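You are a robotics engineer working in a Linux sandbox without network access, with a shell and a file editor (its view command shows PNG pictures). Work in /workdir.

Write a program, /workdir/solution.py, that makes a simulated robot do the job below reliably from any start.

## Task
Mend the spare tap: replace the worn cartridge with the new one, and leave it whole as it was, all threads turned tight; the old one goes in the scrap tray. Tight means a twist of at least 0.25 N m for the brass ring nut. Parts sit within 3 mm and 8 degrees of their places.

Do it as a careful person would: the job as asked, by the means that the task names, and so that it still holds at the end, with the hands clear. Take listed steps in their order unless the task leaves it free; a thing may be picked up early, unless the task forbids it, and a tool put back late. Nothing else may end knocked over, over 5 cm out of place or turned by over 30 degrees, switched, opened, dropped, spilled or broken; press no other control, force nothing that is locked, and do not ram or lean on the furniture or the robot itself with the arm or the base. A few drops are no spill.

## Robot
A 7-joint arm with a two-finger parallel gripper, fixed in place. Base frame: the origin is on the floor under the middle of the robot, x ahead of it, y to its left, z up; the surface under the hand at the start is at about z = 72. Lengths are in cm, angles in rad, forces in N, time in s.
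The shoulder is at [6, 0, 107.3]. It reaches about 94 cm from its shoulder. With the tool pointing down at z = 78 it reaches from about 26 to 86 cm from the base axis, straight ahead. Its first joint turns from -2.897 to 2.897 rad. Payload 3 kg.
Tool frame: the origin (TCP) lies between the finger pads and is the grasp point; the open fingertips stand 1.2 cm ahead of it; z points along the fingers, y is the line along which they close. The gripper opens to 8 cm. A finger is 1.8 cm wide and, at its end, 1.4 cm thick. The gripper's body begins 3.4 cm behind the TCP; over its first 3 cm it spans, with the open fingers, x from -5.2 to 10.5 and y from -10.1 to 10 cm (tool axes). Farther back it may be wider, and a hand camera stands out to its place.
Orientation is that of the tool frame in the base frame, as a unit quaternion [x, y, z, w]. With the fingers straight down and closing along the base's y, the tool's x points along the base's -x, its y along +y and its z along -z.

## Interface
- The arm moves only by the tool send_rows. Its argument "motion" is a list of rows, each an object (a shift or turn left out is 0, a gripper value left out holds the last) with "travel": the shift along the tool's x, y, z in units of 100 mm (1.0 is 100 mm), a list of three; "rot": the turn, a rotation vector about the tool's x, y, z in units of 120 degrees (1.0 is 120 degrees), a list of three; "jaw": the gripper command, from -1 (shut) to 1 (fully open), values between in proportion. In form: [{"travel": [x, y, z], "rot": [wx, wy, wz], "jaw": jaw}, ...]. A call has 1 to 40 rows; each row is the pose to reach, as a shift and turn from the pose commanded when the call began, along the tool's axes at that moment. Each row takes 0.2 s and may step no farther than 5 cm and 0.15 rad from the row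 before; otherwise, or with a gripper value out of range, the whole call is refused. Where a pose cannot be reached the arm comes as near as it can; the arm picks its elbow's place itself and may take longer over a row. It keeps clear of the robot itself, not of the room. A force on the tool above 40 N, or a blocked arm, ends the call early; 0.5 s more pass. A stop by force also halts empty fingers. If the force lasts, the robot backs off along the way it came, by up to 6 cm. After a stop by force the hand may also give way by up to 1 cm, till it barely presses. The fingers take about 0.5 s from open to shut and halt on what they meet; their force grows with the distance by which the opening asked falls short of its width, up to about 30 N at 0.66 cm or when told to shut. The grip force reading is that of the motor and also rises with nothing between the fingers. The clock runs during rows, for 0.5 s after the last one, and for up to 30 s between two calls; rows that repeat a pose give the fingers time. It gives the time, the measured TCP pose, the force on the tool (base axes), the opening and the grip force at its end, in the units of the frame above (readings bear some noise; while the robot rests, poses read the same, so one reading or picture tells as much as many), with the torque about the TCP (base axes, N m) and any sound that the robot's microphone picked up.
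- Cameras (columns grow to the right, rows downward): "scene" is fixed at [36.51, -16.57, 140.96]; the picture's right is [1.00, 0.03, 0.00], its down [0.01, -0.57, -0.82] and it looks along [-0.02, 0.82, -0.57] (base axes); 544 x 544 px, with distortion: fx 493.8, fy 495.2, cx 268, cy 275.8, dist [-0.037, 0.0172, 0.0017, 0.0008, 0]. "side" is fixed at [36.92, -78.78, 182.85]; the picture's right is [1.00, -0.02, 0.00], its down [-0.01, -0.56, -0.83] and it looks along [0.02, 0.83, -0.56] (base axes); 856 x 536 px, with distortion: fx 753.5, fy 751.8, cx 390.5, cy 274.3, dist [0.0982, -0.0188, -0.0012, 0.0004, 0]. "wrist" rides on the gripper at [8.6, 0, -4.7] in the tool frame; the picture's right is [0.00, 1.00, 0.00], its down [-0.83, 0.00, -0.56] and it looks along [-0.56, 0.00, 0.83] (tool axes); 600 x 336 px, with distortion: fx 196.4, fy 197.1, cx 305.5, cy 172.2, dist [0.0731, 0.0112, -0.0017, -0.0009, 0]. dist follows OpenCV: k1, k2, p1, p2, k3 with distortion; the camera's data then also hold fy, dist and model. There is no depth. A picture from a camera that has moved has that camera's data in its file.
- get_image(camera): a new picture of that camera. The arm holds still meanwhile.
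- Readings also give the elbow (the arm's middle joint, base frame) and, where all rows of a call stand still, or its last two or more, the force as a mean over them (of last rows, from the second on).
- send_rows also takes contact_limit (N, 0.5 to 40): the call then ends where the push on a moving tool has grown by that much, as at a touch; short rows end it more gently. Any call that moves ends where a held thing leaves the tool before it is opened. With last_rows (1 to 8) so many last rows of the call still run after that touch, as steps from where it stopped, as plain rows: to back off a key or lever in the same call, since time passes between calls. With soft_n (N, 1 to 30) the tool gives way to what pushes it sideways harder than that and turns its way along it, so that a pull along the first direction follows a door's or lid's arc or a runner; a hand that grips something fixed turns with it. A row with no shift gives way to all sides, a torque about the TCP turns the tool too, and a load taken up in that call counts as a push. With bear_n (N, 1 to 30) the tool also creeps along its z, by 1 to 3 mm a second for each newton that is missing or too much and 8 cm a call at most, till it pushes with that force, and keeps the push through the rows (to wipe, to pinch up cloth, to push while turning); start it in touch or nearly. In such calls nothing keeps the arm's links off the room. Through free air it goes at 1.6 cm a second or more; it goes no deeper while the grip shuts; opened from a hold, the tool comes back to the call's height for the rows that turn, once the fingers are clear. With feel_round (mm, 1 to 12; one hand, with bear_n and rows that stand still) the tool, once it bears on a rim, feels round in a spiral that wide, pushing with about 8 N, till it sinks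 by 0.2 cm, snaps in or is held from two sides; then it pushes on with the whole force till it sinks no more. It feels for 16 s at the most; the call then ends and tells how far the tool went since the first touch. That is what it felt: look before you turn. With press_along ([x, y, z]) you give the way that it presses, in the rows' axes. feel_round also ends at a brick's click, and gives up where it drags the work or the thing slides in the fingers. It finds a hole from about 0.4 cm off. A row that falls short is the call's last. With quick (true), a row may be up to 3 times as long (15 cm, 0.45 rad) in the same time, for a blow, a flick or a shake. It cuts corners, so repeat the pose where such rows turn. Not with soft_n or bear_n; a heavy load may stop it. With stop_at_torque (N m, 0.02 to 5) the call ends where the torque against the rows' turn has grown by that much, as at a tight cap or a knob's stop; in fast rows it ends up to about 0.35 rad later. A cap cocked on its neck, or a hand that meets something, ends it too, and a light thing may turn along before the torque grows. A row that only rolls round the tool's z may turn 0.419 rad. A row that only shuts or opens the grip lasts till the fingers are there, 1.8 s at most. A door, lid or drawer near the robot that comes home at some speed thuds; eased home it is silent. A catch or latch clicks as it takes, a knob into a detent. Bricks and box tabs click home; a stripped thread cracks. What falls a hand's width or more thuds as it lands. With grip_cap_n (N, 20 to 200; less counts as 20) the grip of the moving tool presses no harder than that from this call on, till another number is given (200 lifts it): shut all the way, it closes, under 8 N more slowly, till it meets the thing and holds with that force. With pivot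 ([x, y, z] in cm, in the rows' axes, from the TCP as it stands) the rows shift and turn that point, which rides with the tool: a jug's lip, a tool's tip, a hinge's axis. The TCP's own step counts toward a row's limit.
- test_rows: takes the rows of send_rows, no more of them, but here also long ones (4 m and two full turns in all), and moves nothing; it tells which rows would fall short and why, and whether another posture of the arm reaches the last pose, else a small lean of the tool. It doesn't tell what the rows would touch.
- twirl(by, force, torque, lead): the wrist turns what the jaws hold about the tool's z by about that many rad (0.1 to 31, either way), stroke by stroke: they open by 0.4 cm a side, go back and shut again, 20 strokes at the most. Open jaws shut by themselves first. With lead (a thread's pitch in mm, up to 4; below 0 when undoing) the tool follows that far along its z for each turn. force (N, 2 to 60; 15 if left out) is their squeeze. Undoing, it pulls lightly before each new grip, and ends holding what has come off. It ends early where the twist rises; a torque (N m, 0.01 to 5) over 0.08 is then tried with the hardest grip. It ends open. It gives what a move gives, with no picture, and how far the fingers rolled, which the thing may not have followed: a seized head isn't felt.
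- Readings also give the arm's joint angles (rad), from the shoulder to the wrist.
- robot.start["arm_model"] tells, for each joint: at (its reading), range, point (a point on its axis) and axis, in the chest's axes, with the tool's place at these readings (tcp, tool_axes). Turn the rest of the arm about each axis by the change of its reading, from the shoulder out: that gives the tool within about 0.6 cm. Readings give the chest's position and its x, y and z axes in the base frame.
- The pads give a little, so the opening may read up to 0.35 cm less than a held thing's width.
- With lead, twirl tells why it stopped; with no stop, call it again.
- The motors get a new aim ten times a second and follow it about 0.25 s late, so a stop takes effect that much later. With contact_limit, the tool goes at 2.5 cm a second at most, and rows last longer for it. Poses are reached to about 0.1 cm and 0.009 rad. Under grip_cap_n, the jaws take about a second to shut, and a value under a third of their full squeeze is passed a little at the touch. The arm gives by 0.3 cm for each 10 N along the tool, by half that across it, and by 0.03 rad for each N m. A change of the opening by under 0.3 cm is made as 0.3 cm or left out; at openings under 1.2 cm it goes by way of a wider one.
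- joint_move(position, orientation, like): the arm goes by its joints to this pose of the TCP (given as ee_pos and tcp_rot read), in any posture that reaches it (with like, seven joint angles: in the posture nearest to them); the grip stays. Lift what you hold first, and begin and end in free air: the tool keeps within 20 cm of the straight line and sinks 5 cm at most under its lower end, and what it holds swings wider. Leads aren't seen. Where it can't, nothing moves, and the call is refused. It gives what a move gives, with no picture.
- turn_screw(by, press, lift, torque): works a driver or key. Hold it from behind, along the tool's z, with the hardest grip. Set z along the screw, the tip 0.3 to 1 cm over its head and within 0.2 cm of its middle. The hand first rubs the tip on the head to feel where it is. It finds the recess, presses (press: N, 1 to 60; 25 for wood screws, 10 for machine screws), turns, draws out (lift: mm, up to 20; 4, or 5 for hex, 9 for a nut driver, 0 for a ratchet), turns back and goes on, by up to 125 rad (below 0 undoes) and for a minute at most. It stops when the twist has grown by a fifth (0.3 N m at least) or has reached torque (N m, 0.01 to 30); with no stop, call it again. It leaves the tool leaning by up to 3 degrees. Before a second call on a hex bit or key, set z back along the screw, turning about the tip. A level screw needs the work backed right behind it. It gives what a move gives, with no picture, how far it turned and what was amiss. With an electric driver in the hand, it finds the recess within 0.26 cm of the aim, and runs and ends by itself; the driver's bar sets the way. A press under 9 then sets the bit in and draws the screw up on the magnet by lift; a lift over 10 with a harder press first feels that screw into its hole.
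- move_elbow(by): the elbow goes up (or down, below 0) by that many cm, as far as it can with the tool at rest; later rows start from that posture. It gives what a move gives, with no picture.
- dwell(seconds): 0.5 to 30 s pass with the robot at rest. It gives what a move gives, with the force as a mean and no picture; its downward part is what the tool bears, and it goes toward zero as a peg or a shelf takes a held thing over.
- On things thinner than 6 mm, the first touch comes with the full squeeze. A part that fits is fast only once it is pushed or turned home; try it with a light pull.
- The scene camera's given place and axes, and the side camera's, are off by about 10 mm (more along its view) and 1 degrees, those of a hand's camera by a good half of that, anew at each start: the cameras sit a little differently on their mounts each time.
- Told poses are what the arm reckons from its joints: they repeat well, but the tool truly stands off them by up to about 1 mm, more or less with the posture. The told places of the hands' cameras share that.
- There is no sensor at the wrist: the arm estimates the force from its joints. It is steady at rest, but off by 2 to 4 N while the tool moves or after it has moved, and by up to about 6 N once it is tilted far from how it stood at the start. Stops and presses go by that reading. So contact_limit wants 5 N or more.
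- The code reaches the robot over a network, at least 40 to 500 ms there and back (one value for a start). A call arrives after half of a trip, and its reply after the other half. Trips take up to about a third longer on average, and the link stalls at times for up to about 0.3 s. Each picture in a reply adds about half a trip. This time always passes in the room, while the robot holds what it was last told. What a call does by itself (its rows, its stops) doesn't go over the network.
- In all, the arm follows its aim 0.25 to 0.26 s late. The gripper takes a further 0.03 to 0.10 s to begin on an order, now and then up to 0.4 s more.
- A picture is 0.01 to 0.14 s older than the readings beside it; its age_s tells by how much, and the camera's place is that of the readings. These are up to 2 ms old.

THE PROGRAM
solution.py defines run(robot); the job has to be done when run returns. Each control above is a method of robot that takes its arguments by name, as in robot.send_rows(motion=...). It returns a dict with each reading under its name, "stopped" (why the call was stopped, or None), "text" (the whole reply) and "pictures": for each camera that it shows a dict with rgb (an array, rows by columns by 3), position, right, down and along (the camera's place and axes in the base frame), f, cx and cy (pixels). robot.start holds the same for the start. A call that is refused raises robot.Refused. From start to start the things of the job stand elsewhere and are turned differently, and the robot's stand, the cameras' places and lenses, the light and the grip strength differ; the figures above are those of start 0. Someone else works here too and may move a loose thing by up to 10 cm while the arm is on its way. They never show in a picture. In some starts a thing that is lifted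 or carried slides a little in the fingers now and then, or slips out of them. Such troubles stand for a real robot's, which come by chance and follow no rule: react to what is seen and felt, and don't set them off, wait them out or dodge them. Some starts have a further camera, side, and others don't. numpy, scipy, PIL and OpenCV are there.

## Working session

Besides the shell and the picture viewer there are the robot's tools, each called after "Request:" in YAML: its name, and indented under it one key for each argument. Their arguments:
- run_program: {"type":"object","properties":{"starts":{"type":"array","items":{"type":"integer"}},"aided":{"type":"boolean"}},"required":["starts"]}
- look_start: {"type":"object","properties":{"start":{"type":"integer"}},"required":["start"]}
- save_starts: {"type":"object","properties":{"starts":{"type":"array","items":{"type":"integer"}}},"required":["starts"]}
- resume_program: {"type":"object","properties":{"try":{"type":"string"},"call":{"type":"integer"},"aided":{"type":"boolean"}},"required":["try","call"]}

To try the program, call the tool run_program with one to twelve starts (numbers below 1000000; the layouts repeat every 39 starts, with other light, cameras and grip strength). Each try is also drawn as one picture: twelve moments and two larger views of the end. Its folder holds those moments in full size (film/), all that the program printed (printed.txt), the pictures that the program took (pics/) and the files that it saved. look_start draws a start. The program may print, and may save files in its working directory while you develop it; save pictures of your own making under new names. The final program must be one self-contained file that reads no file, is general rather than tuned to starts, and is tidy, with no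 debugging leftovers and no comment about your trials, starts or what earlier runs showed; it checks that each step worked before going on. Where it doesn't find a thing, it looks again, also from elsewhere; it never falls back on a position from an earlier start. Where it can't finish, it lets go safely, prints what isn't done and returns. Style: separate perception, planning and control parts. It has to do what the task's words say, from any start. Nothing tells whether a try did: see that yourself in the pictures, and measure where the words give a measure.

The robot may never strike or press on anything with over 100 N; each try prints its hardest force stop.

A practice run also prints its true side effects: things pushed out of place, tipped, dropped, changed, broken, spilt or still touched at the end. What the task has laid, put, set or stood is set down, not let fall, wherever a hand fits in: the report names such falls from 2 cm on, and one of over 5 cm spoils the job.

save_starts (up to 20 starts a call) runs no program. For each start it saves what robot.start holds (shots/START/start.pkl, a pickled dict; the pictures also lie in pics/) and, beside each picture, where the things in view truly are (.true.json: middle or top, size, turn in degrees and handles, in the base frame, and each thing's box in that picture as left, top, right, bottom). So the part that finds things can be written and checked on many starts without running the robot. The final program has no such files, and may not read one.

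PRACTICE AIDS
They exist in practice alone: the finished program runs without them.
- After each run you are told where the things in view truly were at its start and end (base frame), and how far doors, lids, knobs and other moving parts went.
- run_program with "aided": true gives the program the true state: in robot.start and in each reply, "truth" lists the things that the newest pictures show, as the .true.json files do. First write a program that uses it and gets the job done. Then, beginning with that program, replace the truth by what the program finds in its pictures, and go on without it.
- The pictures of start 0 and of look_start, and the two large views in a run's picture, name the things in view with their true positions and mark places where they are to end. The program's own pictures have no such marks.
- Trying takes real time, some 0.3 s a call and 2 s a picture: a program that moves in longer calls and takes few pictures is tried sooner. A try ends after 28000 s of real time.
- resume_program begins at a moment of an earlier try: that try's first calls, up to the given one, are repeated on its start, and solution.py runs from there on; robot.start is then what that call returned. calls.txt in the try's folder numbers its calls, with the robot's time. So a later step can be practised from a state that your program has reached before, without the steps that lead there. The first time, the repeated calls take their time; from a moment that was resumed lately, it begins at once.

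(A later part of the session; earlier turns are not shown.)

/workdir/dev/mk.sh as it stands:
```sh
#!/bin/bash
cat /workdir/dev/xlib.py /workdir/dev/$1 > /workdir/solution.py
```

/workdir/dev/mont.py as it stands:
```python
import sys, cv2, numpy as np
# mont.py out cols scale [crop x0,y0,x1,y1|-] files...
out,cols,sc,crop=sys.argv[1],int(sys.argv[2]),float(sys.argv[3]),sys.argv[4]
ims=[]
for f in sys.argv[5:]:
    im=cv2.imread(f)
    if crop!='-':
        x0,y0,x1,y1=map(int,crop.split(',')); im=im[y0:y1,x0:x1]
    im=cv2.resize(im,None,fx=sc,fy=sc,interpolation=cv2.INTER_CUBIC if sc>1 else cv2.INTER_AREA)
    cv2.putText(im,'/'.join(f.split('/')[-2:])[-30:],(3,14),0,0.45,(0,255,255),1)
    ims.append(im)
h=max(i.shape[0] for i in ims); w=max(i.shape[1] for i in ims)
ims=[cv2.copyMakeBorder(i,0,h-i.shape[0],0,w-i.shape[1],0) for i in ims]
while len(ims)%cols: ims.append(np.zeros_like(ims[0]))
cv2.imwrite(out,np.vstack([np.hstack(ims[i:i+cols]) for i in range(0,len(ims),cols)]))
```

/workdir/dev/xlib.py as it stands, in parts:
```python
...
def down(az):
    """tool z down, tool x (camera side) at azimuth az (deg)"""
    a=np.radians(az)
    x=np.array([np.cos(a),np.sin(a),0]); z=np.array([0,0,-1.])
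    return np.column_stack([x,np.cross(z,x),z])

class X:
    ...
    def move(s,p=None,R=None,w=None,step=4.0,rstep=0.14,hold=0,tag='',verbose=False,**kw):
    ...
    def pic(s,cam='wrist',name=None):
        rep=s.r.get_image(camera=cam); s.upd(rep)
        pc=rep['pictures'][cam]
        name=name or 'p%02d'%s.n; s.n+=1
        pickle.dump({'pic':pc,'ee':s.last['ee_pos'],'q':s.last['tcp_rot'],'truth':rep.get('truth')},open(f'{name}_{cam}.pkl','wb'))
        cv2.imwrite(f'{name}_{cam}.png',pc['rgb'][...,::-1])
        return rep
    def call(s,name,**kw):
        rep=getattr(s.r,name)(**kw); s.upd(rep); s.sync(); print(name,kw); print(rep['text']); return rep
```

Request:
run_program:
  starts: [0]
  aided: true

```text
start 0: the program ran to its end; ended at 47 s after 42 calls; force stops 0; side effects: tap dome is still touched; picture: runs/004_start0/film.png
truly, at the start (base frame, cm): new cartridge middle [27.2, 68.1, 76.5], turned -5.0 degrees; chrome dome middle [40.7, 60.5, 85.5], turned -45.0 degrees; chrome lever middle [43.5, 57.6, 89.0], turned -45.0 degrees; scrap tray top [51.6, 41.0, 73.4], turned -45.0 degrees
truly, at the end (base frame, cm): new cartridge middle [27.2, 68.1, 76.5], turned -5.0 degrees; brass ring nut middle [40.7, 60.5, 85.2], turned -45.0 degrees; chrome dome middle [40.7, 60.5, 86.1], turned -45.0 degrees; chrome lever middle [29.4, 43.4, 74.2], turned -45.0 degrees; worn cartridge middle [40.6, 60.4, 85.7], turned -45.0 degrees; scrap tray top [51.6, 41.0, 73.4], turned -45.0 degrees; spare tap middle [44.4, 56.7, 79.3], turned -45.0 degrees; green work board middle [42.1, 59.0, 72.5], turned -45.0 degrees; scrap tray middle [51.6, 41.0, 74.1], turned -45.0 degrees; tap leaflet middle [65.8, 69.1, 85.3],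 turned -43.0 degrees
.   ] az -135.2 F [-0.4, 1.7, 0.1] T [-0.09, 0.0, -0.22] w 7.98 g 0.0 stop None
 t 35.4 p [26.59, 46.38, 97.08] cmd [26.558 46.358 97.   ] az -135.0 F [0.6, 0.3, -0.2] T [-0.18, 0.16, -0.1] w 7.98 g 0.0 stop None
 t 37.1 p [40.82, 60.48, 97.01] cmd [40.7 60.5 97. ] az -135.0 F [0.2, 0.6, -0.9] T [-0.19, -0.01, -0.04] w 7.98 g 0.0 stop None
 t 38.4 p [40.77, 60.52, 92.03] cmd [40.7 60.5 92. ] az -135.1 F [0.1, 0.6, 1.7] T [-0.2, -0.07, -0.15] w 7.98 g 0.0 stop None
 t 40.0 p [40.72, 60.47, 85.87] cmd [40.7 60.5 85.9] az -135.1 F [1.3, 1.5, 1.1] T [-0.24, 0.25, -0.09] w 7.98 g 0.2 stop None
 t 42.1 p [40.71, 60.49, 85.9] cmd [40.7 60.5 85.9] az -135.1 F [1.3, 1.7, 1.1] T [-0.22, 0.26, -0.08] w 5.43 g 29.9 stop None
pull dome t 43.4 p [40.71, 60.49, 85.9] cmd [40.7 60.5 86.1] az -135.1 F [1.7, 2.3, -3.9] T [-0.21, 0.25, -0.09] w 5.43 g 29.8 stop None
pull dome t 44.8 p [40.75, 60.51, 86.31] cmd [40.7 60.5 86.3] az -135.1 F [1.5, -1.0, 1.0] T [0.04, 0.16, -0.15] w 5.43 g 30.0 stop None
pull dome t 46.3 p [40.76, 60.51, 86.49] cmd [40.7 60.5 86.5] az -135.1 F [0.6, -0.8, 0.1] T [-0.03, 0.02, -0.12] w 5.43 g 30.3 stop None
{'new cartridge': {'name': 'new cartridge', 'centre': [27.2, 68.1, 76.5], 'size': [3.5, 3.7, 6.9], 'yaw': -5.0, 'tilt': 0, 'foot_top_z': [73.0, 79.9]}, 'chrome dome': {'name': 'chrome dome', 'centre': [40.7, 60.5, 86.1], 'size': [5.5, 5.5, 2.6], 'yaw': -45.0, 'tilt': 0, 'foot_top_z': [84.8, 87.4]}, 'chrome lever': {'name': 'chrome lever', 'centre': [29.4, 43.4, 74.2], 'size': [12.5, 4.4, 4.3], 'yaw': -45.0, 'tilt': 0, 'foot_top_z': [72.0, 76.3]}, 'scrap tray': {'name': 'scrap tray', 'centre': [51.6, 41.0, 74.1], 'size': [11.0, 10.0, 2.2], 'yaw': -45.0, 'tilt': 0, 'foot_top_z': [73.0, 75.2]}, 'spare tap': {'name': 'spare tap', 'centre':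 [44.4, 56.7, 79.3], 'size': [23.5, 12.0, 12.6], 'yaw': -45.0, 'tilt': 0, 'foot_top_z': [73.0, 85.6]}, 'green work board': {'name': 'green work board', 'centre': [42.1, 59.0, 72.5], 'size': [52.0, 24.0, 1.0], 'yaw': -45.0, 'tilt': 0, 'foot_top_z': [72.0, 73.0]}, 'tap leaflet': {'name': 'tap leaflet', 'centre': [65.8, 69.1, 85.3], 'size': [42.0, 19.3, 26.5], 'yaw': -43.0, 'tilt': 0, 'foot_top_z': [72.0, 98.5]}, 'worn cartridge': {'name': 'worn cartridge', 'centre': [40.6, 60.4, 85.7], 'size': [3.5, 3.7, 6.9], 'yaw': -45.0, 'tilt': 0, 'foot_top_z': [82.2, 89.1]}, 'brass ring nut': {'name': 'brass ring nut', 'centre': [40.7, 60.5, 85.2], 'size': [4.9, 4.9, 1.9], 'yaw': -45.0, 'tilt': 0, 'foot_top_z': [84.3, 86.2]}}
```

```bash
cd /workdir/runs/004_start0; grep -v -E "^(joint|elbow|chest|tcp_rot|time_s|ee_pos|ft_f|wrist_t|gripper_w|grasp_f)" printed.txt | cut -c1-260 | head -32; python3 /workdir/dev/mont.py /workdir/v/m.png 3 1 - p*_wrist.png
```

```text
 t 4.2 p [40.74, 60.42, 99.95] cmd [ 40.7  60.5 100. ] az -45.0 F [0.4, 0.9, 1.3] T [-0.14, 0.06, 0.04] w 8.02 g 0.0 stop None
 t 5.8 p [40.65, 60.44, 88.54] cmd [40.7 60.5 88.6] az -45.0 F [1.1, 1.1, 2.6] T [-0.1, 0.02, -0.05] w 8.02 g 0.0 stop None
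 t 8.1 p [40.71, 60.43, 88.57] cmd [40.7 60.5 88.6] az -45.0 F [0.8, 2.3, 1.7] T [-0.2, -0.03, -0.07] w 4.37 g 29.8 stop None
mean force: [0.69, 2.04, 2.03]
pull t 9.8 p [40.71, 60.43, 88.57] cmd [40.7 60.5 88.8] az -45.0 F [0.9, 2.8, -3.5] T [-0.17, -0.03, -0.05] w 4.37 g 30.4 stop None
pull t 11.3 p [40.72, 60.44, 88.95] cmd [40.7 60.5 89. ] az -45.0 F [0.4, 1.0, -0.5] T [-0.07, 0.05, -0.21] w 4.37 g 29.2 stop None
pull t 12.9 p [40.71, 60.43, 89.22] cmd [40.7 60.5 89.3] az -45.0 F [0.3, 1.2, -1.5] T [-0.08, 0.07, -0.11] w 4.37 g 30.0 stop None
pull t 14.3 p [40.7, 60.45, 89.55] cmd [40.7 60.5 89.6] az -45.0 F [0.6, 1.0, -2.1] T [-0.13, 0.12, -0.13] w 4.37 g 29.9 stop None
pull t 16.0 p [40.69, 60.44, 89.94] cmd [40.7 60.5 90. ] az -45.0 F [0.3, -0.1, -1.3] T [-0.01, 0.12, -0.27] w 4.37 g 30.1 stop None
pull t 17.2 p [40.69, 60.45, 91.0] cmd [40.7 60.5 91. ] az -45.0 F [0.0, 0.4, -0.8] T [-0.02, 0.05, -0.09] w 4.37 g 30.3 stop None
pull t 18.7 p [40.68, 60.43, 92.95] cmd [40.7 60.5 93. ] az -45.0 F [0.5, 1.9, -1.7] T [-0.18, -0.07, -0.18] w 4.37 g 29.8 stop None
 t 20.0 p [40.71, 60.41, 96.91] cmd [40.7 60.5 97. ] az -45.0 F [-0.8, 1.6, -1.1] T [-0.17, 0.01, -0.2] w 4.37 g 30.0 stop None
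 t 22.3 p [26.55, 46.32, 97.01] cmd [26.558 46.358 97.   ] az -45.0 F [1.0, 1.4, -1.0] T [-0.23, 0.06, -0.02] w 4.37 g 29.9 stop None
 t 24.3 p [26.55, 46.25, 75.93] cmd [26.558 46.358 76.   ] az -45.0 F [0.4, 0.9, 0.6] T [-0.03, 0.03, -0.14] w 4.37 g 30.3 stop None
 t 26.5 p [26.54, 46.28, 73.67] cmd [26.54 46.28 73.67] az -45.0 F [0.8, 0.9, 1.9] T [-0.2, 0.03, -0.04] w 4.37 g 30.0 stop stopped in row 7: the force on the tool changed by as much as was asked; the commanded pose now lies on the row's line, as far along as 
stopped in row 7: the force on the tool changed by as much as was asked; the commanded pose now lies on the row's line, as far along as the tool got ['stopped', 'text', 'time_s', 'ee_pos', 'tcp_rot', 'ft_force', 'wrist_torque', 'gripper_width', 'grasp_force', 
 t 28.7 p [26.55, 46.29, 73.67] cmd [26.54 46.28 73.67] az -45.0 F [1.0, 1.4, 1.5] T [-0.24, 0.04, -0.02] w 7.98 g 0.0 stop None
 t 30.1 p [26.55, 46.37, 84.95] cmd [26.558 46.358 85.   ] az -45.0 F [0.5, 0.4, -1.2] T [-0.05, 0.02, -0.07] w 7.98 g 0.0 stop None
{'name': 'chrome lever', 'centre': [29.4, 43.4, 74.2], 'size': [12.5, 4.4, 4.3], 'yaw': -45.0, 'tilt': 0, 'foot_top_z': [72.0, 76.3]}
 t 34.0 p [26.59, 46.37, 84.99] cmd [26.558 46.358 85.   ] az -135.2 F [-0.4, 1.7, 0.1] T [-0.09, 0.0, -0.22] w 7.98 g 0.0 stop None
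 t 35.4 p [26.59, 46.38, 97.08] cmd [26.558 46.358 97.   ] az -135.0 F [0.6, 0.3, -0.2] T [-0.18, 0.16, -0.1] w 7.98 g 0.0 stop None
 t 37.1 p [40.82, 60.48, 97.01] cmd [40.7 60.5 97. ] az -135.0 F [0.2, 0.6, -0.9] T [-0.19, -0.01, -0.04] w 7.98 g 0.0 stop None
 t 38.4 p [40.77, 60.52, 92.03] cmd [40.7 60.5 92. ] az -135.1 F [0.1, 0.6, 1.7] T [-0.2, -0.07, -0.15] w 7.98 g 0.0 stop None
 t 40.0 p [40.72, 60.47, 85.87] cmd [40.7 60.5 85.9] az -135.1 F [1.3, 1.5, 1.1] T [-0.24, 0.25, -0.09] w 7.98 g 0.2 stop None
 t 42.1 p [40.71, 60.49, 85.9] cmd [40.7 60.5 85.9] az -135.1 F [1.3, 1.7, 1.1] T [-0.22, 0.26, -0.08] w 5.43 g 29.9 stop None
pull dome t 43.4 p [40.71, 60.49, 85.9] cmd [40.7 60.5 86.1] az -135.1 F [1.7, 2.3, -3.9] T [-0.21, 0.25, -0.09] w 5.43 g 29.8 stop None
pull dome t 44.8 p [40.75, 60.51, 86.31] cmd [40.7 60.5 86.3] az -135.1 F [1.5, -1.0, 1.0] T [0.04, 0.16, -0.15] w 5.43 g 30.0 stop None
pull dome t 46.3 p [40.76, 60.51, 86.49] cmd [40.7 60.5 86.5] az -135.1 F [0.6, -0.8, 0.1] T [-0.03, 0.02, -0.12] w 5.43 g 30.3 stop None
{'new cartridge': {'name': 'new cartridge', 'centre': [27.2, 68.1, 76.5], 'size': [3.5, 3.7, 6.9], 'yaw': -5.0, 'tilt': 0, 'foot_top_z': [73.0, 79.9]}, 'chrome dome': {'name': 'chrome dome', 'centre': [40.7, 60.5, 86.1], 'size': [5.5, 5.5, 2.6], 'yaw': -45.0, 
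```

View /workdir/v/m.png

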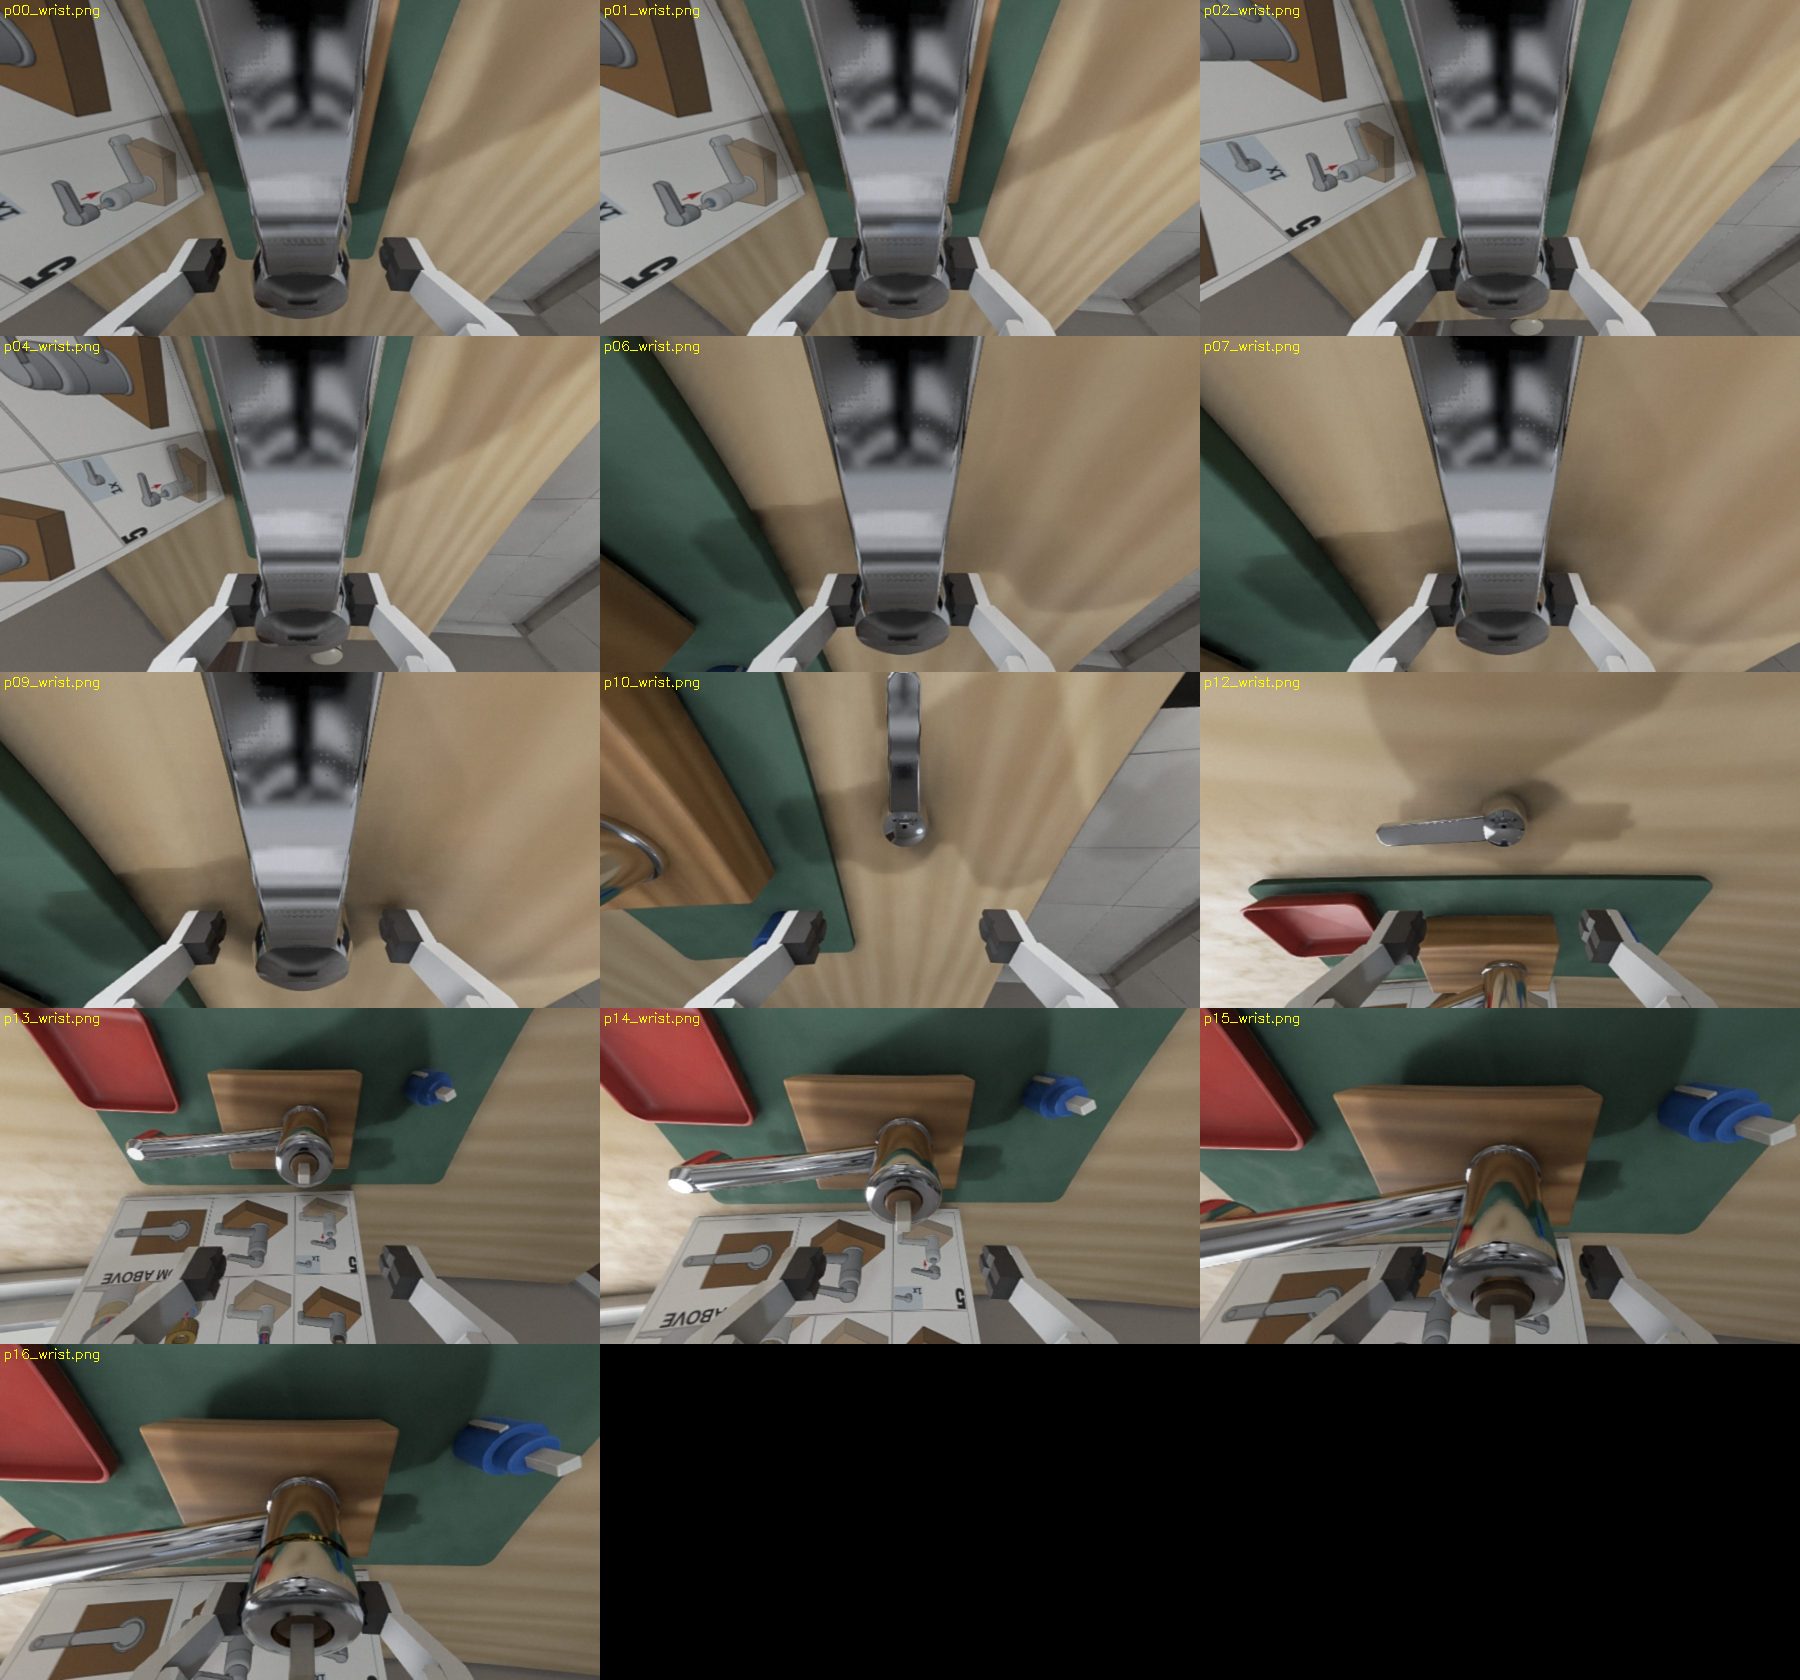

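```bash
cd /workdir/dev; cat > e3.py <<'E'
U=np.array([1,-1,0])/2**.5; V=np.array([1,1,0])/2**.5; Z=np.array([0,0,1.])
def run(robot):
    x=X(robot)
    c=np.array([40.7,60.5,0])
    P=lambda u,v,z: c+u*U+v*V+z*Z
    x.move(P(0,0,93),down(225),step=1); x.pic()
    x.move(P(0,0,97)); 
    x.move(P(-12,-20,97)); x.move(P(-12,-20,76)); x.pic()
    x.move(P(-12,-20,72),step=0.5,contact_limit=6)
    x.move(w=8,hold=3)
    x.move(P(-12,-20,82)); x.pic()
    x.move(P(-12,-20,97)); x.move(P(0,0,97)); x.pic()
    x.move(P(0,0,91)); x.pic()
    x.move(P(0,0,85.6),hold=2); x.pic()
    x.call('twirl',by=-3,force=30,lead=-1.5); x.pic(); print(x.truth['brass ring nut'])
    x.call('twirl',by=-6,force=30,lead=-1.5); x.pic(); print(x.truth['brass ring nut'])
    x.call('twirl',by=-20,force=30,lead=-1.5); x.pic(); print(x.truth['brass ring nut'])
E
./mk.sh e3.py; tail -3 /workdir/runs/004_start0/calls.txt
```

```text
40 44.8 s send_rows
41 46.3 s send_rows
42 46.4 s get_image
```

Request:
resume_program:
  try: "runs/004_start0"
  call: 42
  aided: true

```text
start 0: the program ran to its end; ended at 171 s after 23 calls; force stops 0; side effects: tap nut is still touched; picture: runs/005_start0/film.png
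truly, at the start (base frame, cm): new cartridge middle [27.2, 68.1, 76.5], turned -5.0 degrees; chrome dome middle [40.7, 60.5, 85.5], turned -45.0 degrees; chrome lever middle [43.5, 57.6, 89.0], turned -45.0 degrees; scrap tray top [51.6, 41.0, 73.4], turned -45.0 degrees
truly, at the end (base frame, cm): new cartridge middle [27.2, 68.1, 76.5], turned -5.0 degrees; brass ring nut middle [40.7, 60.5, 86.4], turned -168.0 degrees; chrome dome middle [18.0, 54.9, 73.3], turned -45.0 degrees; chrome lever middle [29.4, 43.4, 74.2], turned -45.0 degrees; worn cartridge middle [40.6, 60.4, 85.7], turned -45.0 degrees; scrap tray top [51.6, 41.0, 73.4], turned -45.0 degrees; spare tap middle [44.4, 56.7, 79.3], turned -45.0 degrees; green work board middle [42.1, 59.0, 72.5], turned -45.0 degrees; scrap tray middle [51.6, 41.0, 74.1], turned -45.0 degrees; tap leaflet middle [65.8, 69.1, 85.3], turned -43.0 degrees
d [18.073 54.843 82.   ] az -135.1 F [-0.2, 1.8, 0.3] T [-0.16, -0.05, -0.13] w 8.02 g 0.0 stop None
 t 60.2 p [18.09, 54.77, 97.02] cmd [18.073 54.843 97.   ] az -135.1 F [1.7, 1.2, 1.1] T [-0.22, 0.22, -0.01] w 8.02 g 0.1 stop None
 t 62.0 p [40.77, 60.55, 97.01] cmd [40.7 60.5 97. ] az -135.0 F [0.7, 0.6, -0.3] T [-0.03, 0.04, -0.21] w 8.02 g 0.0 stop None
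 t 63.5 p [40.72, 60.56, 90.99] cmd [40.7 60.5 91. ] az -135.1 F [1.3, -0.3, 0.8] T [-0.09, 0.11, -0.04] w 8.02 g 0.1 stop None
 t 65.1 p [40.74, 60.53, 85.71] cmd [40.7 60.5 85.6] az -135.1 F [0.6, 0.7, 4.4] T [-0.03, 0.15, -0.01] w 8.02 g 0.0 stop None
twirl {'by': -3, 'force': 30, 'lead': -1.5}
time_s: 76.2
ee_pos: [40.63, 60.41, 85.84]
tcp_rot: [0.949, 0.316, -0.003, -0.01]
ft_force: [1.4, 0.9, 1.2]
mean force: [1.62, 1.24, 1.35]
wrist_torque: [-0.22, 0.08, -0.1]
gripper_width: 7.33
grasp_force: 0.0
joint angles: [0.436, 0.89, 0.768, 1.569, -0.689, 0.965, -2.368]
elbow: [29.21, 17.1, 122.58]
chest position: [0.02, 0.01, 107.29]
chest axes: [[1.0, 0.0, 0.0], [0.0, 1.0, 0.0], [0.0, 0.0, 1.0]]
fingers rolled: -3.002
strokes: 2
{'name': 'brass ring nut', 'centre': [40.7, 60.5, 85.3], 'size': [4.9, 4.9, 1.9], 'yaw': 127.0, 'tilt': 0, 'foot_top_z': [84.4, 86.3]}
twirl {'by': -6, 'force': 30, 'lead': -1.5}
time_s: 108.7
ee_pos: [40.75, 60.47, 85.98]
tcp_rot: [0.983, 0.182, -0.002, -0.001]
ft_force: [0.0, 1.4, -1.0]
mean force: [0.06, 1.45, -0.97]
wrist_torque: [-0.15, 0.1, -0.09]
gripper_width: 7.33
grasp_force: 0.0
joint angles: [0.499, 0.852, 0.688, 1.562, -0.618, 0.955, -2.124]
elbow: [28.1, 18.01, 123.32]
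chest position: [0.02, 0.01, 107.29]
chest axes: [[1.0, 0.0, 0.0], [0.0, 1.0, 0.0], [0.0, 0.0, 1.0]]
fingers rolled: -6.004
strokes: 3
{'name': 'brass ring nut', 'centre': [40.7, 60.5, 85.5], 'size': [4.9, 4.9, 1.9], 'yaw': 111.0, 'tilt': 0, 'foot_top_z': [84.6, 86.5]}
twirl {'by': -20, 'force': 30, 'lead': -1.5}
time_s: 170.2
ee_pos: [40.7, 60.53, 86.97]
tcp_rot: [0.634, 0.773, 0.001, 0.0]
ft_force: [1.2, 1.5, -1.2]
wrist_torque: [-0.14, 0.27, -0.21]
gripper_width: 4.83
grasp_force: 29.6
joint angles: [0.38, 0.93, 0.871, 1.548, -0.789, 1.04, -3.444]
elbow: [30.1, 16.42, 121.91]
chest position: [0.02, 0.01, 107.29]
chest axes: [[1.0, 0.0, 0.0], [0.0, 1.0, 0.0], [0.0, 0.0, 1.0]]
fingers rolled: -13.963
strokes: 5
stopped: it has come off its thread and is still held
{'name': 'brass ring nut', 'centre': [40.7, 60.5, 86.4], 'size': [4.9, 4.9, 1.9], 'yaw': -168.0, 'tilt': 1, 'foot_top_z': [85.4, 87.4]}
```

```bash
cd /workdir/runs/005_start0; head -6 printed.txt | cut -c1-200; tail -4 calls.txt; python3 /workdir/dev/mont.py /workdir/v/m.png 3 2 150,60,450,336 p*_wrist.png
```

```text
 t 48.5 p [40.66, 60.49, 93.02] cmd [40.7 60.5 93. ] az -135.1 F [0.8, 1.4, 0.0] T [-0.31, 0.04, -0.19] w 5.43 g 30.3 stop None
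 t 49.6 p [40.72, 60.49, 96.92] cmd [40.7 60.5 97. ] az -135.1 F [1.8, 0.8, 0.8] T [-0.23, 0.23, 0.05] w 5.43 g 29.3 stop None
 t 51.5 p [17.99, 54.77, 96.92] cmd [18.073 54.843 97.   ] az -135.1 F [2.3, 1.1, 0.4] T [-0.08, 0.26, -0.09] w 5.43 g 30.2 stop None
 t 53.4 p [18.05, 54.83, 76.0] cmd [18.073 54.843 76.   ] az -135.0 F [2.1, -0.3, 0.1] T [-0.04, 0.09, -0.14] w 5.43 g 29.6 stop None
 t 55.5 p [18.0, 54.9, 73.67] cmd [18.   54.9  73.67] az -135.1 F [0.8, 1.9, 1.4] T [-0.17, 0.07, -0.05] w 5.43 g 29.8 stop stopped in row 6: the force on the tool changed by as much as was asked; the
 t 57.2 p [18.11, 54.81, 73.68] cmd [18.   54.9  73.67] az -135.1 F [0.0, 2.1, 0.2] T [-0.33, 0.0, -0.05] w 8.02 g 0.1 stop None
62 108.7 s twirl
63 108.8 s get_image
64 170.2 s twirl
65 170.4 s get_image
```

View /workdir/v/m.png

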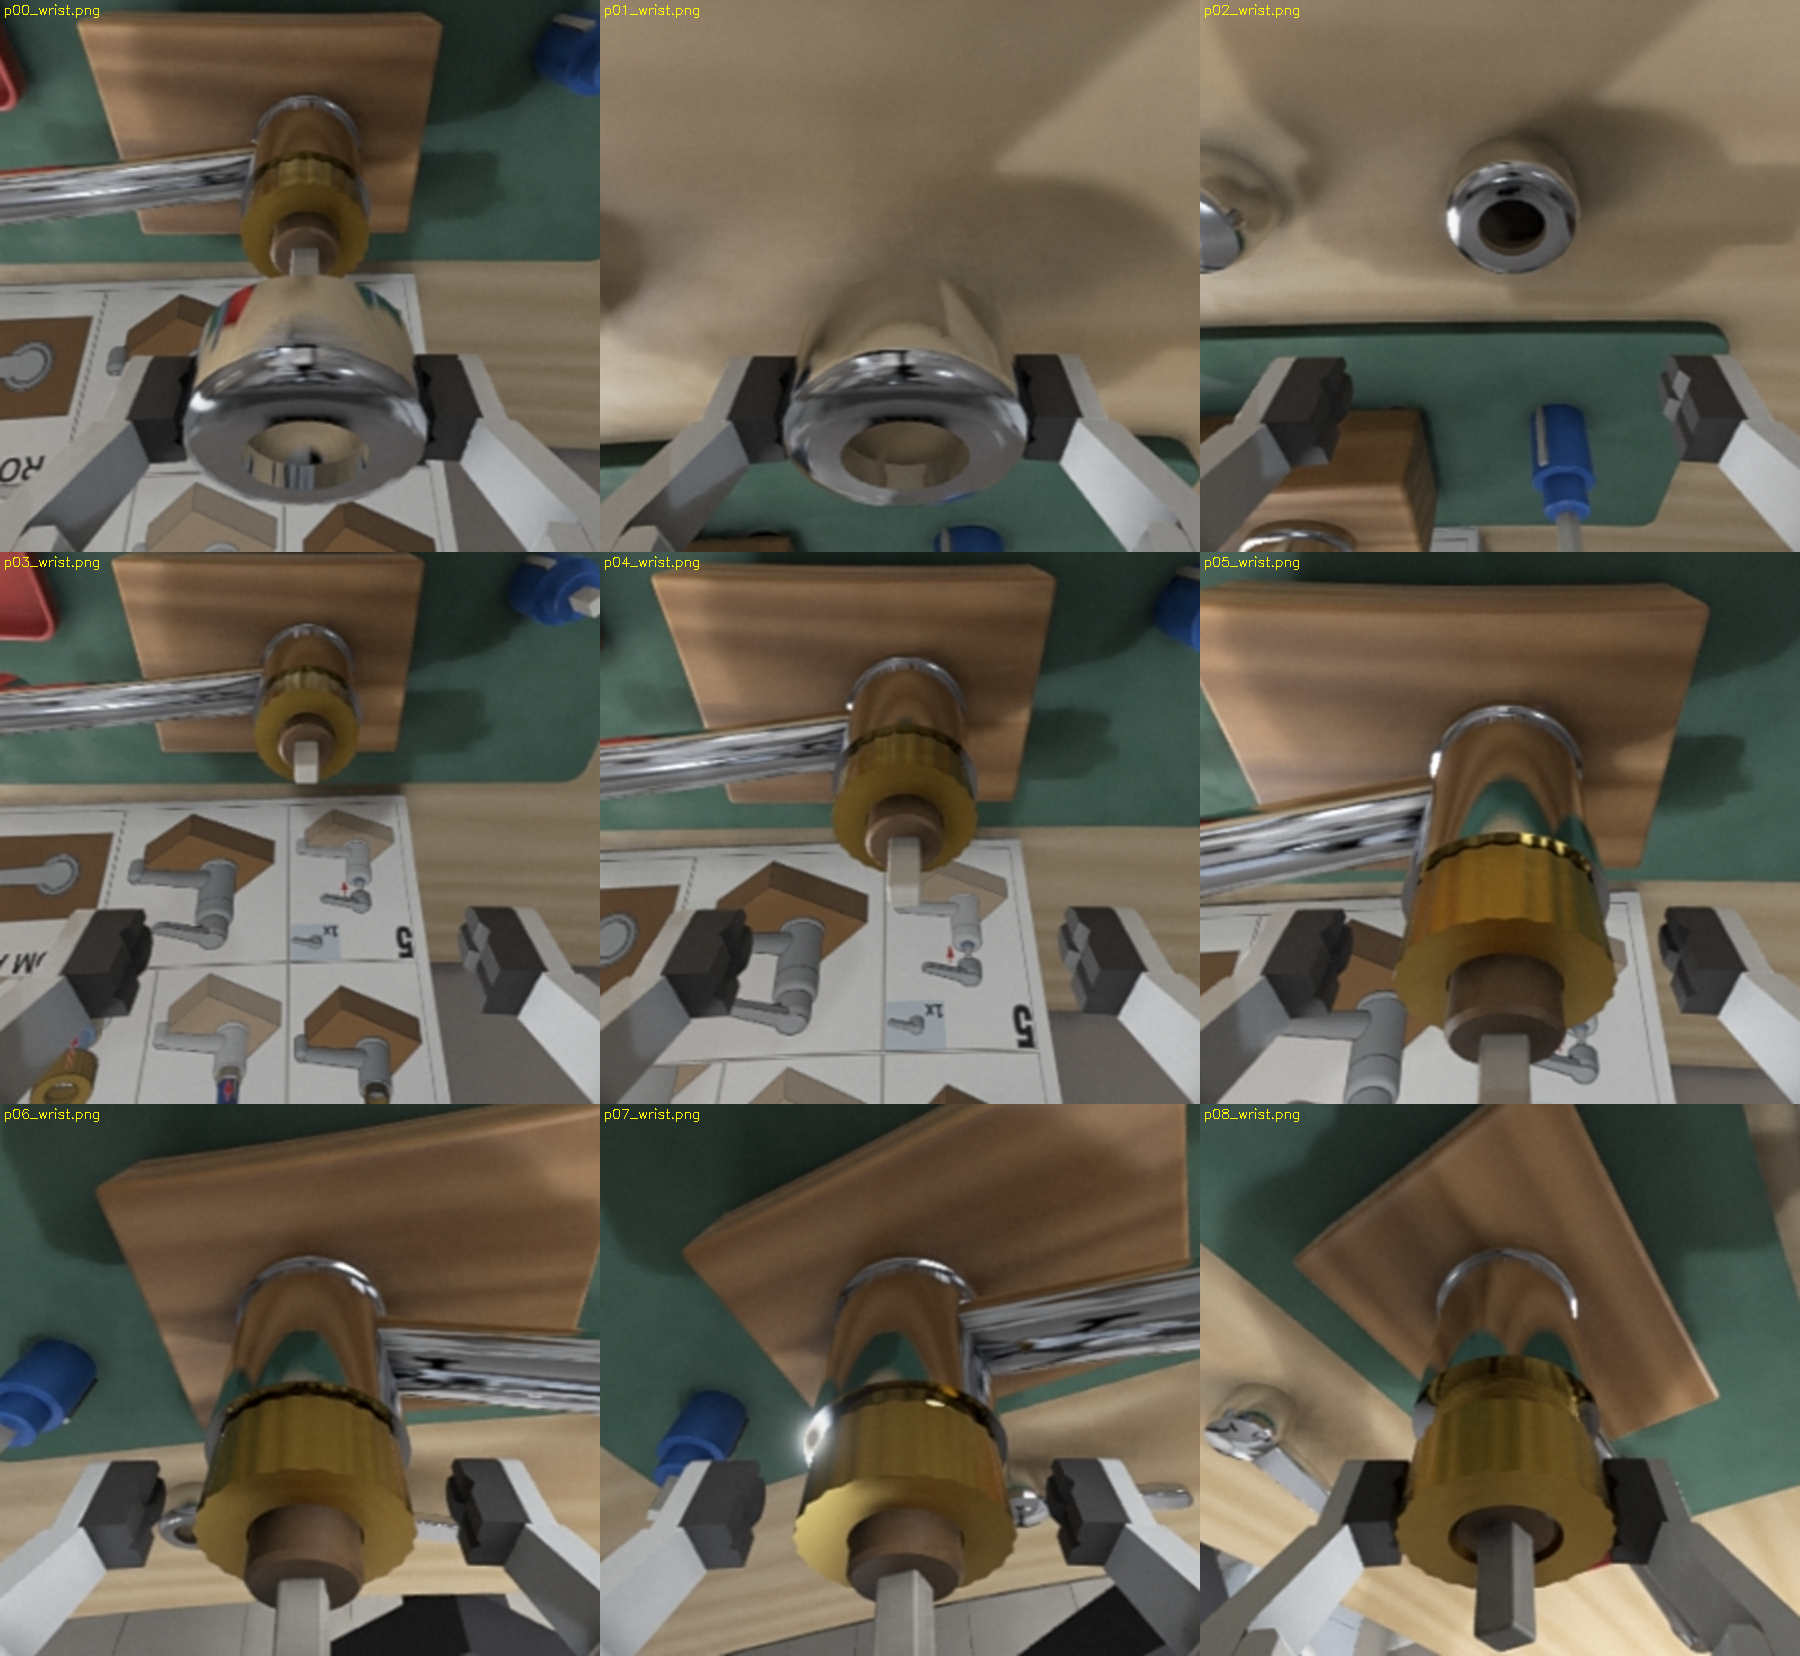

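```bash
cd /workdir/dev; cat > e4.py <<'E'
U=np.array([1,-1,0])/2**.5; V=np.array([1,1,0])/2**.5; Z=np.array([0,0,1.])
def run(robot):
    x=X(robot)
    c=np.array([40.7,60.5,0])
    P=lambda u,v,z: c+u*U+v*V+z*Z
    x.move(P(0,0,93),step=1); x.pic()
    x.move(P(0,0,97),down(330)); x.move(P(0,0,97),down(225))
    x.move(P(-22,-20,97)); x.move(P(-22,-20,76)); x.pic()
    x.move(P(-22,-20,72),step=0.5,contact_limit=6)
    x.move(w=8,hold=3)
    x.move(P(-22,-20,82)); x.pic()
    x.move(P(-22,-20,97)); x.move(P(0,0,97)); x.pic()
    x.move(P(0,0,91)); x.pic()
    x.move(P(0,0,87.0),hold=2); x.pic()
    x.move(w=0,hold=4)
    for z in [87.2,87.4,87.6,88,89,90]:
        x.move(P(0,0,z),step=0.2 if z<88.1 else 1,hold=2,tag='pull')
    x.pic()
    x.move(P(0,0,97)); x.pic(); print(x.truth['worn cartridge'])
    x.move(P(21.5,-6,97)); x.move(P(21.5,-6,81)); x.pic()
    x.move(P(21.5,-6,77),step=0.5,contact_limit=6)
    x.move(w=5,hold=3)
    x.move(P(21.5,-6,88),w=5); x.pic(); print(x.truth['worn cartridge'])
    x.move(P(21.5,-6,97),w=8); x.move(P(0,0,97)); x.pic()
    x.move(P(0,0,90)); x.pic()
    x.move(P(0,4,90)); x.pic()
    x.move(P(0,8,90)); x.pic()
    x.move(P(0,0,90))
    x.move(P(0,0,90),down(315)); x.pic()
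    x.move(P(0,0,90),down(45)); x.pic()
    x.move(P(0,0,90),down(315));x.move(P(0,0,90),down(225))
    x.move(P(0,0,97))
    print(x.truth)
E
./mk.sh e4.py
```

```text
(no output)
```

Request:
resume_program:
  try: "runs/005_start0"
  call: 65
  aided: true

```text
start 0: the program ran to its end; ended at 242 s after 52 calls; force stops 0; side effects: none; picture: runs/006_start0/film.png
truly, at the start (base frame, cm): new cartridge middle [27.2, 68.1, 76.5], turned -5.0 degrees; chrome dome middle [40.7, 60.5, 85.5], turned -45.0 degrees; chrome lever middle [43.5, 57.6, 89.0], turned -45.0 degrees; scrap tray top [51.6, 41.0, 73.4], turned -45.0 degrees
truly, at the end (base frame, cm): new cartridge middle [27.2, 68.1, 76.5], turned -5.0 degrees; brass ring nut middle [11.0, 62.1, 73.0], turned -45.0 degrees; chrome dome middle [18.0, 54.9, 73.3], turned -45.0 degrees; chrome lever middle [29.4, 43.4, 74.2], turned -45.0 degrees; worn cartridge middle [51.5, 41.2, 76.9], turned -44.0 degrees; scrap tray top [51.6, 41.0, 73.4], turned -45.0 degrees; spare tap middle [44.4, 56.8, 79.3], turned -45.0 degrees; green work board middle [42.1, 59.0, 72.5], turned -45.0 degrees; tap leaflet middle [65.8, 69.1, 85.3], turned -43.0 degrees; scrap tray middle [51.6, 41.0, 74.1], turned -45.0 degrees
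90.02] cmd [40.7 60.5 90. ] az -135.3 F [-0.2, 1.9, 1.2] T [-0.16, -0.06, -0.16] w 8.02 g 0.0 stop None
 t 224.8 p [43.38, 63.2, 89.93] cmd [43.528 63.328 90.   ] az -135.2 F [-0.4, 0.3, 2.1] T [0.02, -0.04, -0.15] w 8.02 g 0.0 stop None
 t 226.1 p [46.28, 66.1, 90.0] cmd [46.357 66.157 90.   ] az -135.3 F [-0.2, 0.4, 1.4] T [0.06, 0.02, -0.23] w 8.02 g 0.0 stop None
 t 227.7 p [40.61, 60.34, 89.94] cmd [40.7 60.5 90. ] az -135.3 F [1.4, 1.5, -0.5] T [-0.16, 0.26, -0.07] w 8.02 g 0.1 stop None
 t 230.8 p [40.63, 60.39, 89.91] cmd [40.7 60.5 90. ] az -44.8 F [1.4, 1.3, 1.6] T [-0.22, 0.15, -0.19] w 8.02 g 0.0 stop None
 t 234.1 p [40.6, 60.41, 89.93] cmd [40.7 60.5 90. ] az 45.3 F [0.9, 1.1, 1.1] T [-0.14, 0.32, -0.23] w 8.02 g 0.1 stop None
 t 237.4 p [40.53, 60.45, 89.94] cmd [40.7 60.5 90. ] az -45.0 F [0.3, 0.9, 2.6] T [0.04, -0.01, -0.17] w 8.02 g 0.0 stop None
 t 240.4 p [40.62, 60.41, 89.91] cmd [40.7 60.5 90. ] az -134.8 F [1.2, 0.7, 0.1] T [-0.01, 0.17, -0.01] w 8.02 g 0.1 stop None
 t 241.5 p [40.55, 60.35, 96.86] cmd [40.7 60.5 97. ] az -134.6 F [0.4, 0.6, 0.9] T [-0.06, -0.03, -0.17] w 8.02 g 0.1 stop None
{'new cartridge': {'name': 'new cartridge', 'centre': [27.2, 68.1, 76.5], 'size': [3.5, 3.7, 6.9], 'yaw': -5.0, 'tilt': 0, 'foot_top_z': [73.0, 79.9]}, 'brass ring nut': {'name': 'brass ring nut', 'centre': [11.0, 62.1, 73.0], 'size': [4.9, 4.9, 1.9], 'yaw': -45.0, 'tilt': 0, 'foot_top_z': [72.0, 73.9]}, 'chrome dome': {'name': 'chrome dome', 'centre': [18.0, 54.9, 73.3], 'size': [5.5, 5.5, 2.6], 'yaw': -45.0, 'tilt': 0, 'foot_top_z': [72.0, 74.6]}, 'chrome lever': {'name': 'chrome lever', 'centre': [29.4, 43.4, 74.2], 'size': [12.5, 4.4, 4.3], 'yaw': -45.0, 'tilt': 0, 'foot_top_z': [72.0, 76.3]}, 'worn cartridge': {'name': 'worn cartridge', 'centre': [51.5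, 41.2, 76.9], 'size': [3.5, 3.7, 6.9], 'yaw': -44.0, 'tilt': 0, 'foot_top_z': [73.4, 80.3]}, 'scrap tray': {'name': 'scrap tray', 'centre': [51.6, 41.0, 74.1], 'size': [11.0, 10.0, 2.2], 'yaw': -45.0, 'tilt': 0, 'foot_top_z': [73.0, 75.2]}, 'spare tap': {'name': 'spare tap', 'centre': [44.4, 56.8, 79.3], 'size': [23.5, 12.0, 12.6], 'yaw': -45.0, 'tilt': 0, 'foot_top_z': [73.0, 85.6]}, 'green work board': {'name': 'green work board', 'centre': [42.1, 59.0, 72.5], 'size': [52.0, 24.0, 1.0], 'yaw': -45.0, 'tilt': 0, 'foot_top_z': [72.0, 73.0]}, 'tap leaflet': {'name': 'tap leaflet', 'centre': [65.8, 69.1, 85.3], 'size': [42.0, 19.3, 26.5], 'yaw': -43.0, 'tilt': 0, 'foot_top_z': [72.0, 98.5]}}
```

```bash
cd /workdir/runs/006_start0; sed -n 1,22p printed.txt | cut -c1-170; tail -1 calls.txt; python3 /workdir/dev/mont.py /workdir/v/m.png 4 1.6 150,40,450,336 p*_wrist.png
```

```text
 t 173.3 p [40.68, 60.48, 93.01] cmd [40.7 60.5 93. ] az 101.3 F [1.1, -0.8, -2.1] T [-0.03, 0.14, -0.11] w 4.83 g 30.3 stop None
 t 177.6 p [40.69, 60.49, 97.09] cmd [40.7 60.5 97. ] az -29.7 F [1.5, 1.1, -1.6] T [-0.1, 0.19, -0.14] w 4.83 g 29.3 stop None
 t 181.1 p [40.74, 60.48, 97.07] cmd [40.7 60.5 97. ] az -134.8 F [0.4, 1.5, 0.2] T [-0.31, 0.06, -0.13] w 4.83 g 30.2 stop None
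 t 183.5 p [11.04, 61.93, 97.04] cmd [11.002 61.914 97.   ] az -134.7 F [1.2, 0.6, 0.2] T [-0.31, 0.27, -0.07] w 4.83 g 29.7 stop None
 t 185.3 p [10.97, 61.95, 76.02] cmd [11.002 61.914 76.   ] az -135.2 F [0.5, 0.7, 0.4] T [0.0, 0.12, -0.14] w 4.83 g 30.1 stop None
 t 187.6 p [11.09, 61.97, 73.55] cmd [11.09 61.97 73.55] az -135.2 F [1.2, 1.0, -0.6] T [-0.16, 0.13, -0.14] w 4.83 g 29.8 stop stopped in row 7: the force on the tool ch
 t 190.0 p [11.0, 61.97, 73.43] cmd [11.09 61.97 73.55] az -135.2 F [1.3, 0.1, 0.6] T [0.02, 0.15, -0.14] w 8.02 g 0.0 stop None
 t 191.2 p [10.83, 61.85, 81.88] cmd [11.002 61.914 82.   ] az -135.2 F [0.8, 1.9, 0.2] T [-0.26, 0.08, -0.07] w 8.02 g 0.1 stop None
 t 192.9 p [10.83, 61.88, 96.93] cmd [11.002 61.914 97.   ] az -135.2 F [0.2, 1.8, -0.6] T [-0.18, -0.02, -0.12] w 8.02 g 0.1 stop None
 t 195.2 p [40.5, 60.62, 97.01] cmd [40.7 60.5 97. ] az -135.1 F [0.1, 0.8, 0.8] T [-0.1, -0.09, -0.15] w 8.02 g 0.0 stop None
 t 196.5 p [40.57, 60.59, 91.04] cmd [40.7 60.5 91. ] az -135.2 F [-0.1, 1.8, 0.8] T [-0.25, -0.02, -0.2] w 8.02 g 0.0 stop None
 t 198.0 p [40.56, 60.59, 86.95] cmd [40.7 60.5 87. ] az -135.2 F [1.2, 1.4, 0.5] T [-0.26, 0.08, 0.05] w 8.02 g 0.1 stop None
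 t 200.3 p [40.68, 60.54, 86.94] cmd [40.7 60.5 87. ] az -135.3 F [3.1, 0.7, -0.4] T [-0.25, 0.06, 0.07] w 3.34 g 29.6 stop None
pull t 201.7 p [40.69, 60.55, 87.07] cmd [40.7 60.5 87.2] az -135.3 F [3.8, -0.6, -2.0] T [-0.21, 0.09, 0.01] w 3.34 g 30.0 stop None
pull t 203.2 p [40.68, 60.52, 87.27] cmd [40.7 60.5 87.4] az -135.3 F [4.3, 0.5, -2.4] T [-0.3, 0.1, -0.02] w 3.34 g 30.0 stop None
pull t 204.5 p [40.68, 60.52, 87.45] cmd [40.7 60.5 87.6] az -135.3 F [5.0, -0.3, -2.4] T [-0.34, 0.19, -0.11] w 3.34 g 30.3 stop None
pull t 206.1 p [40.65, 60.51, 87.8] cmd [40.7 60.5 88. ] az -135.3 F [4.0, -1.2, -1.7] T [-0.18, 0.01, -0.13] w 3.34 g 29.8 stop None
pull t 207.4 p [40.68, 60.45, 88.88] cmd [40.7 60.5 89. ] az -135.3 F [5.0, -3.3, -3.1] T [-0.37, 0.1, -0.1] w 2.36 g 29.7 stop None
pull t 208.6 p [40.66, 60.43, 89.87] cmd [40.7 60.5 90. ] az -135.3 F [3.5, -3.2, -2.3] T [-0.39, 0.05, -0.34] w 2.36 g 29.7 stop None
 t 210.1 p [40.59, 60.58, 96.99] cmd [40.7 60.5 97. ] az -135.3 F [1.7, 0.9, -0.1] T [-0.22, 0.19, -0.19] w 2.36 g 29.8 stop None
{'name': 'worn cartridge', 'centre': [40.5, 60.6, 95.4], 'size': [3.5, 3.7, 6.9], 'yaw': -44.0, 'tilt': 2, 'foot_top_z': [91.8, 98.9]}
 t 212.1 p [51.57, 41.2, 97.06] cmd [51.66  41.055 97.   ] az -135.2 F [0.9, 2.4, 0.7] T [-0.31, 0.12, -0.16] w 2.36 g 30.0 stop None
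117 241.5 s send_rows
```

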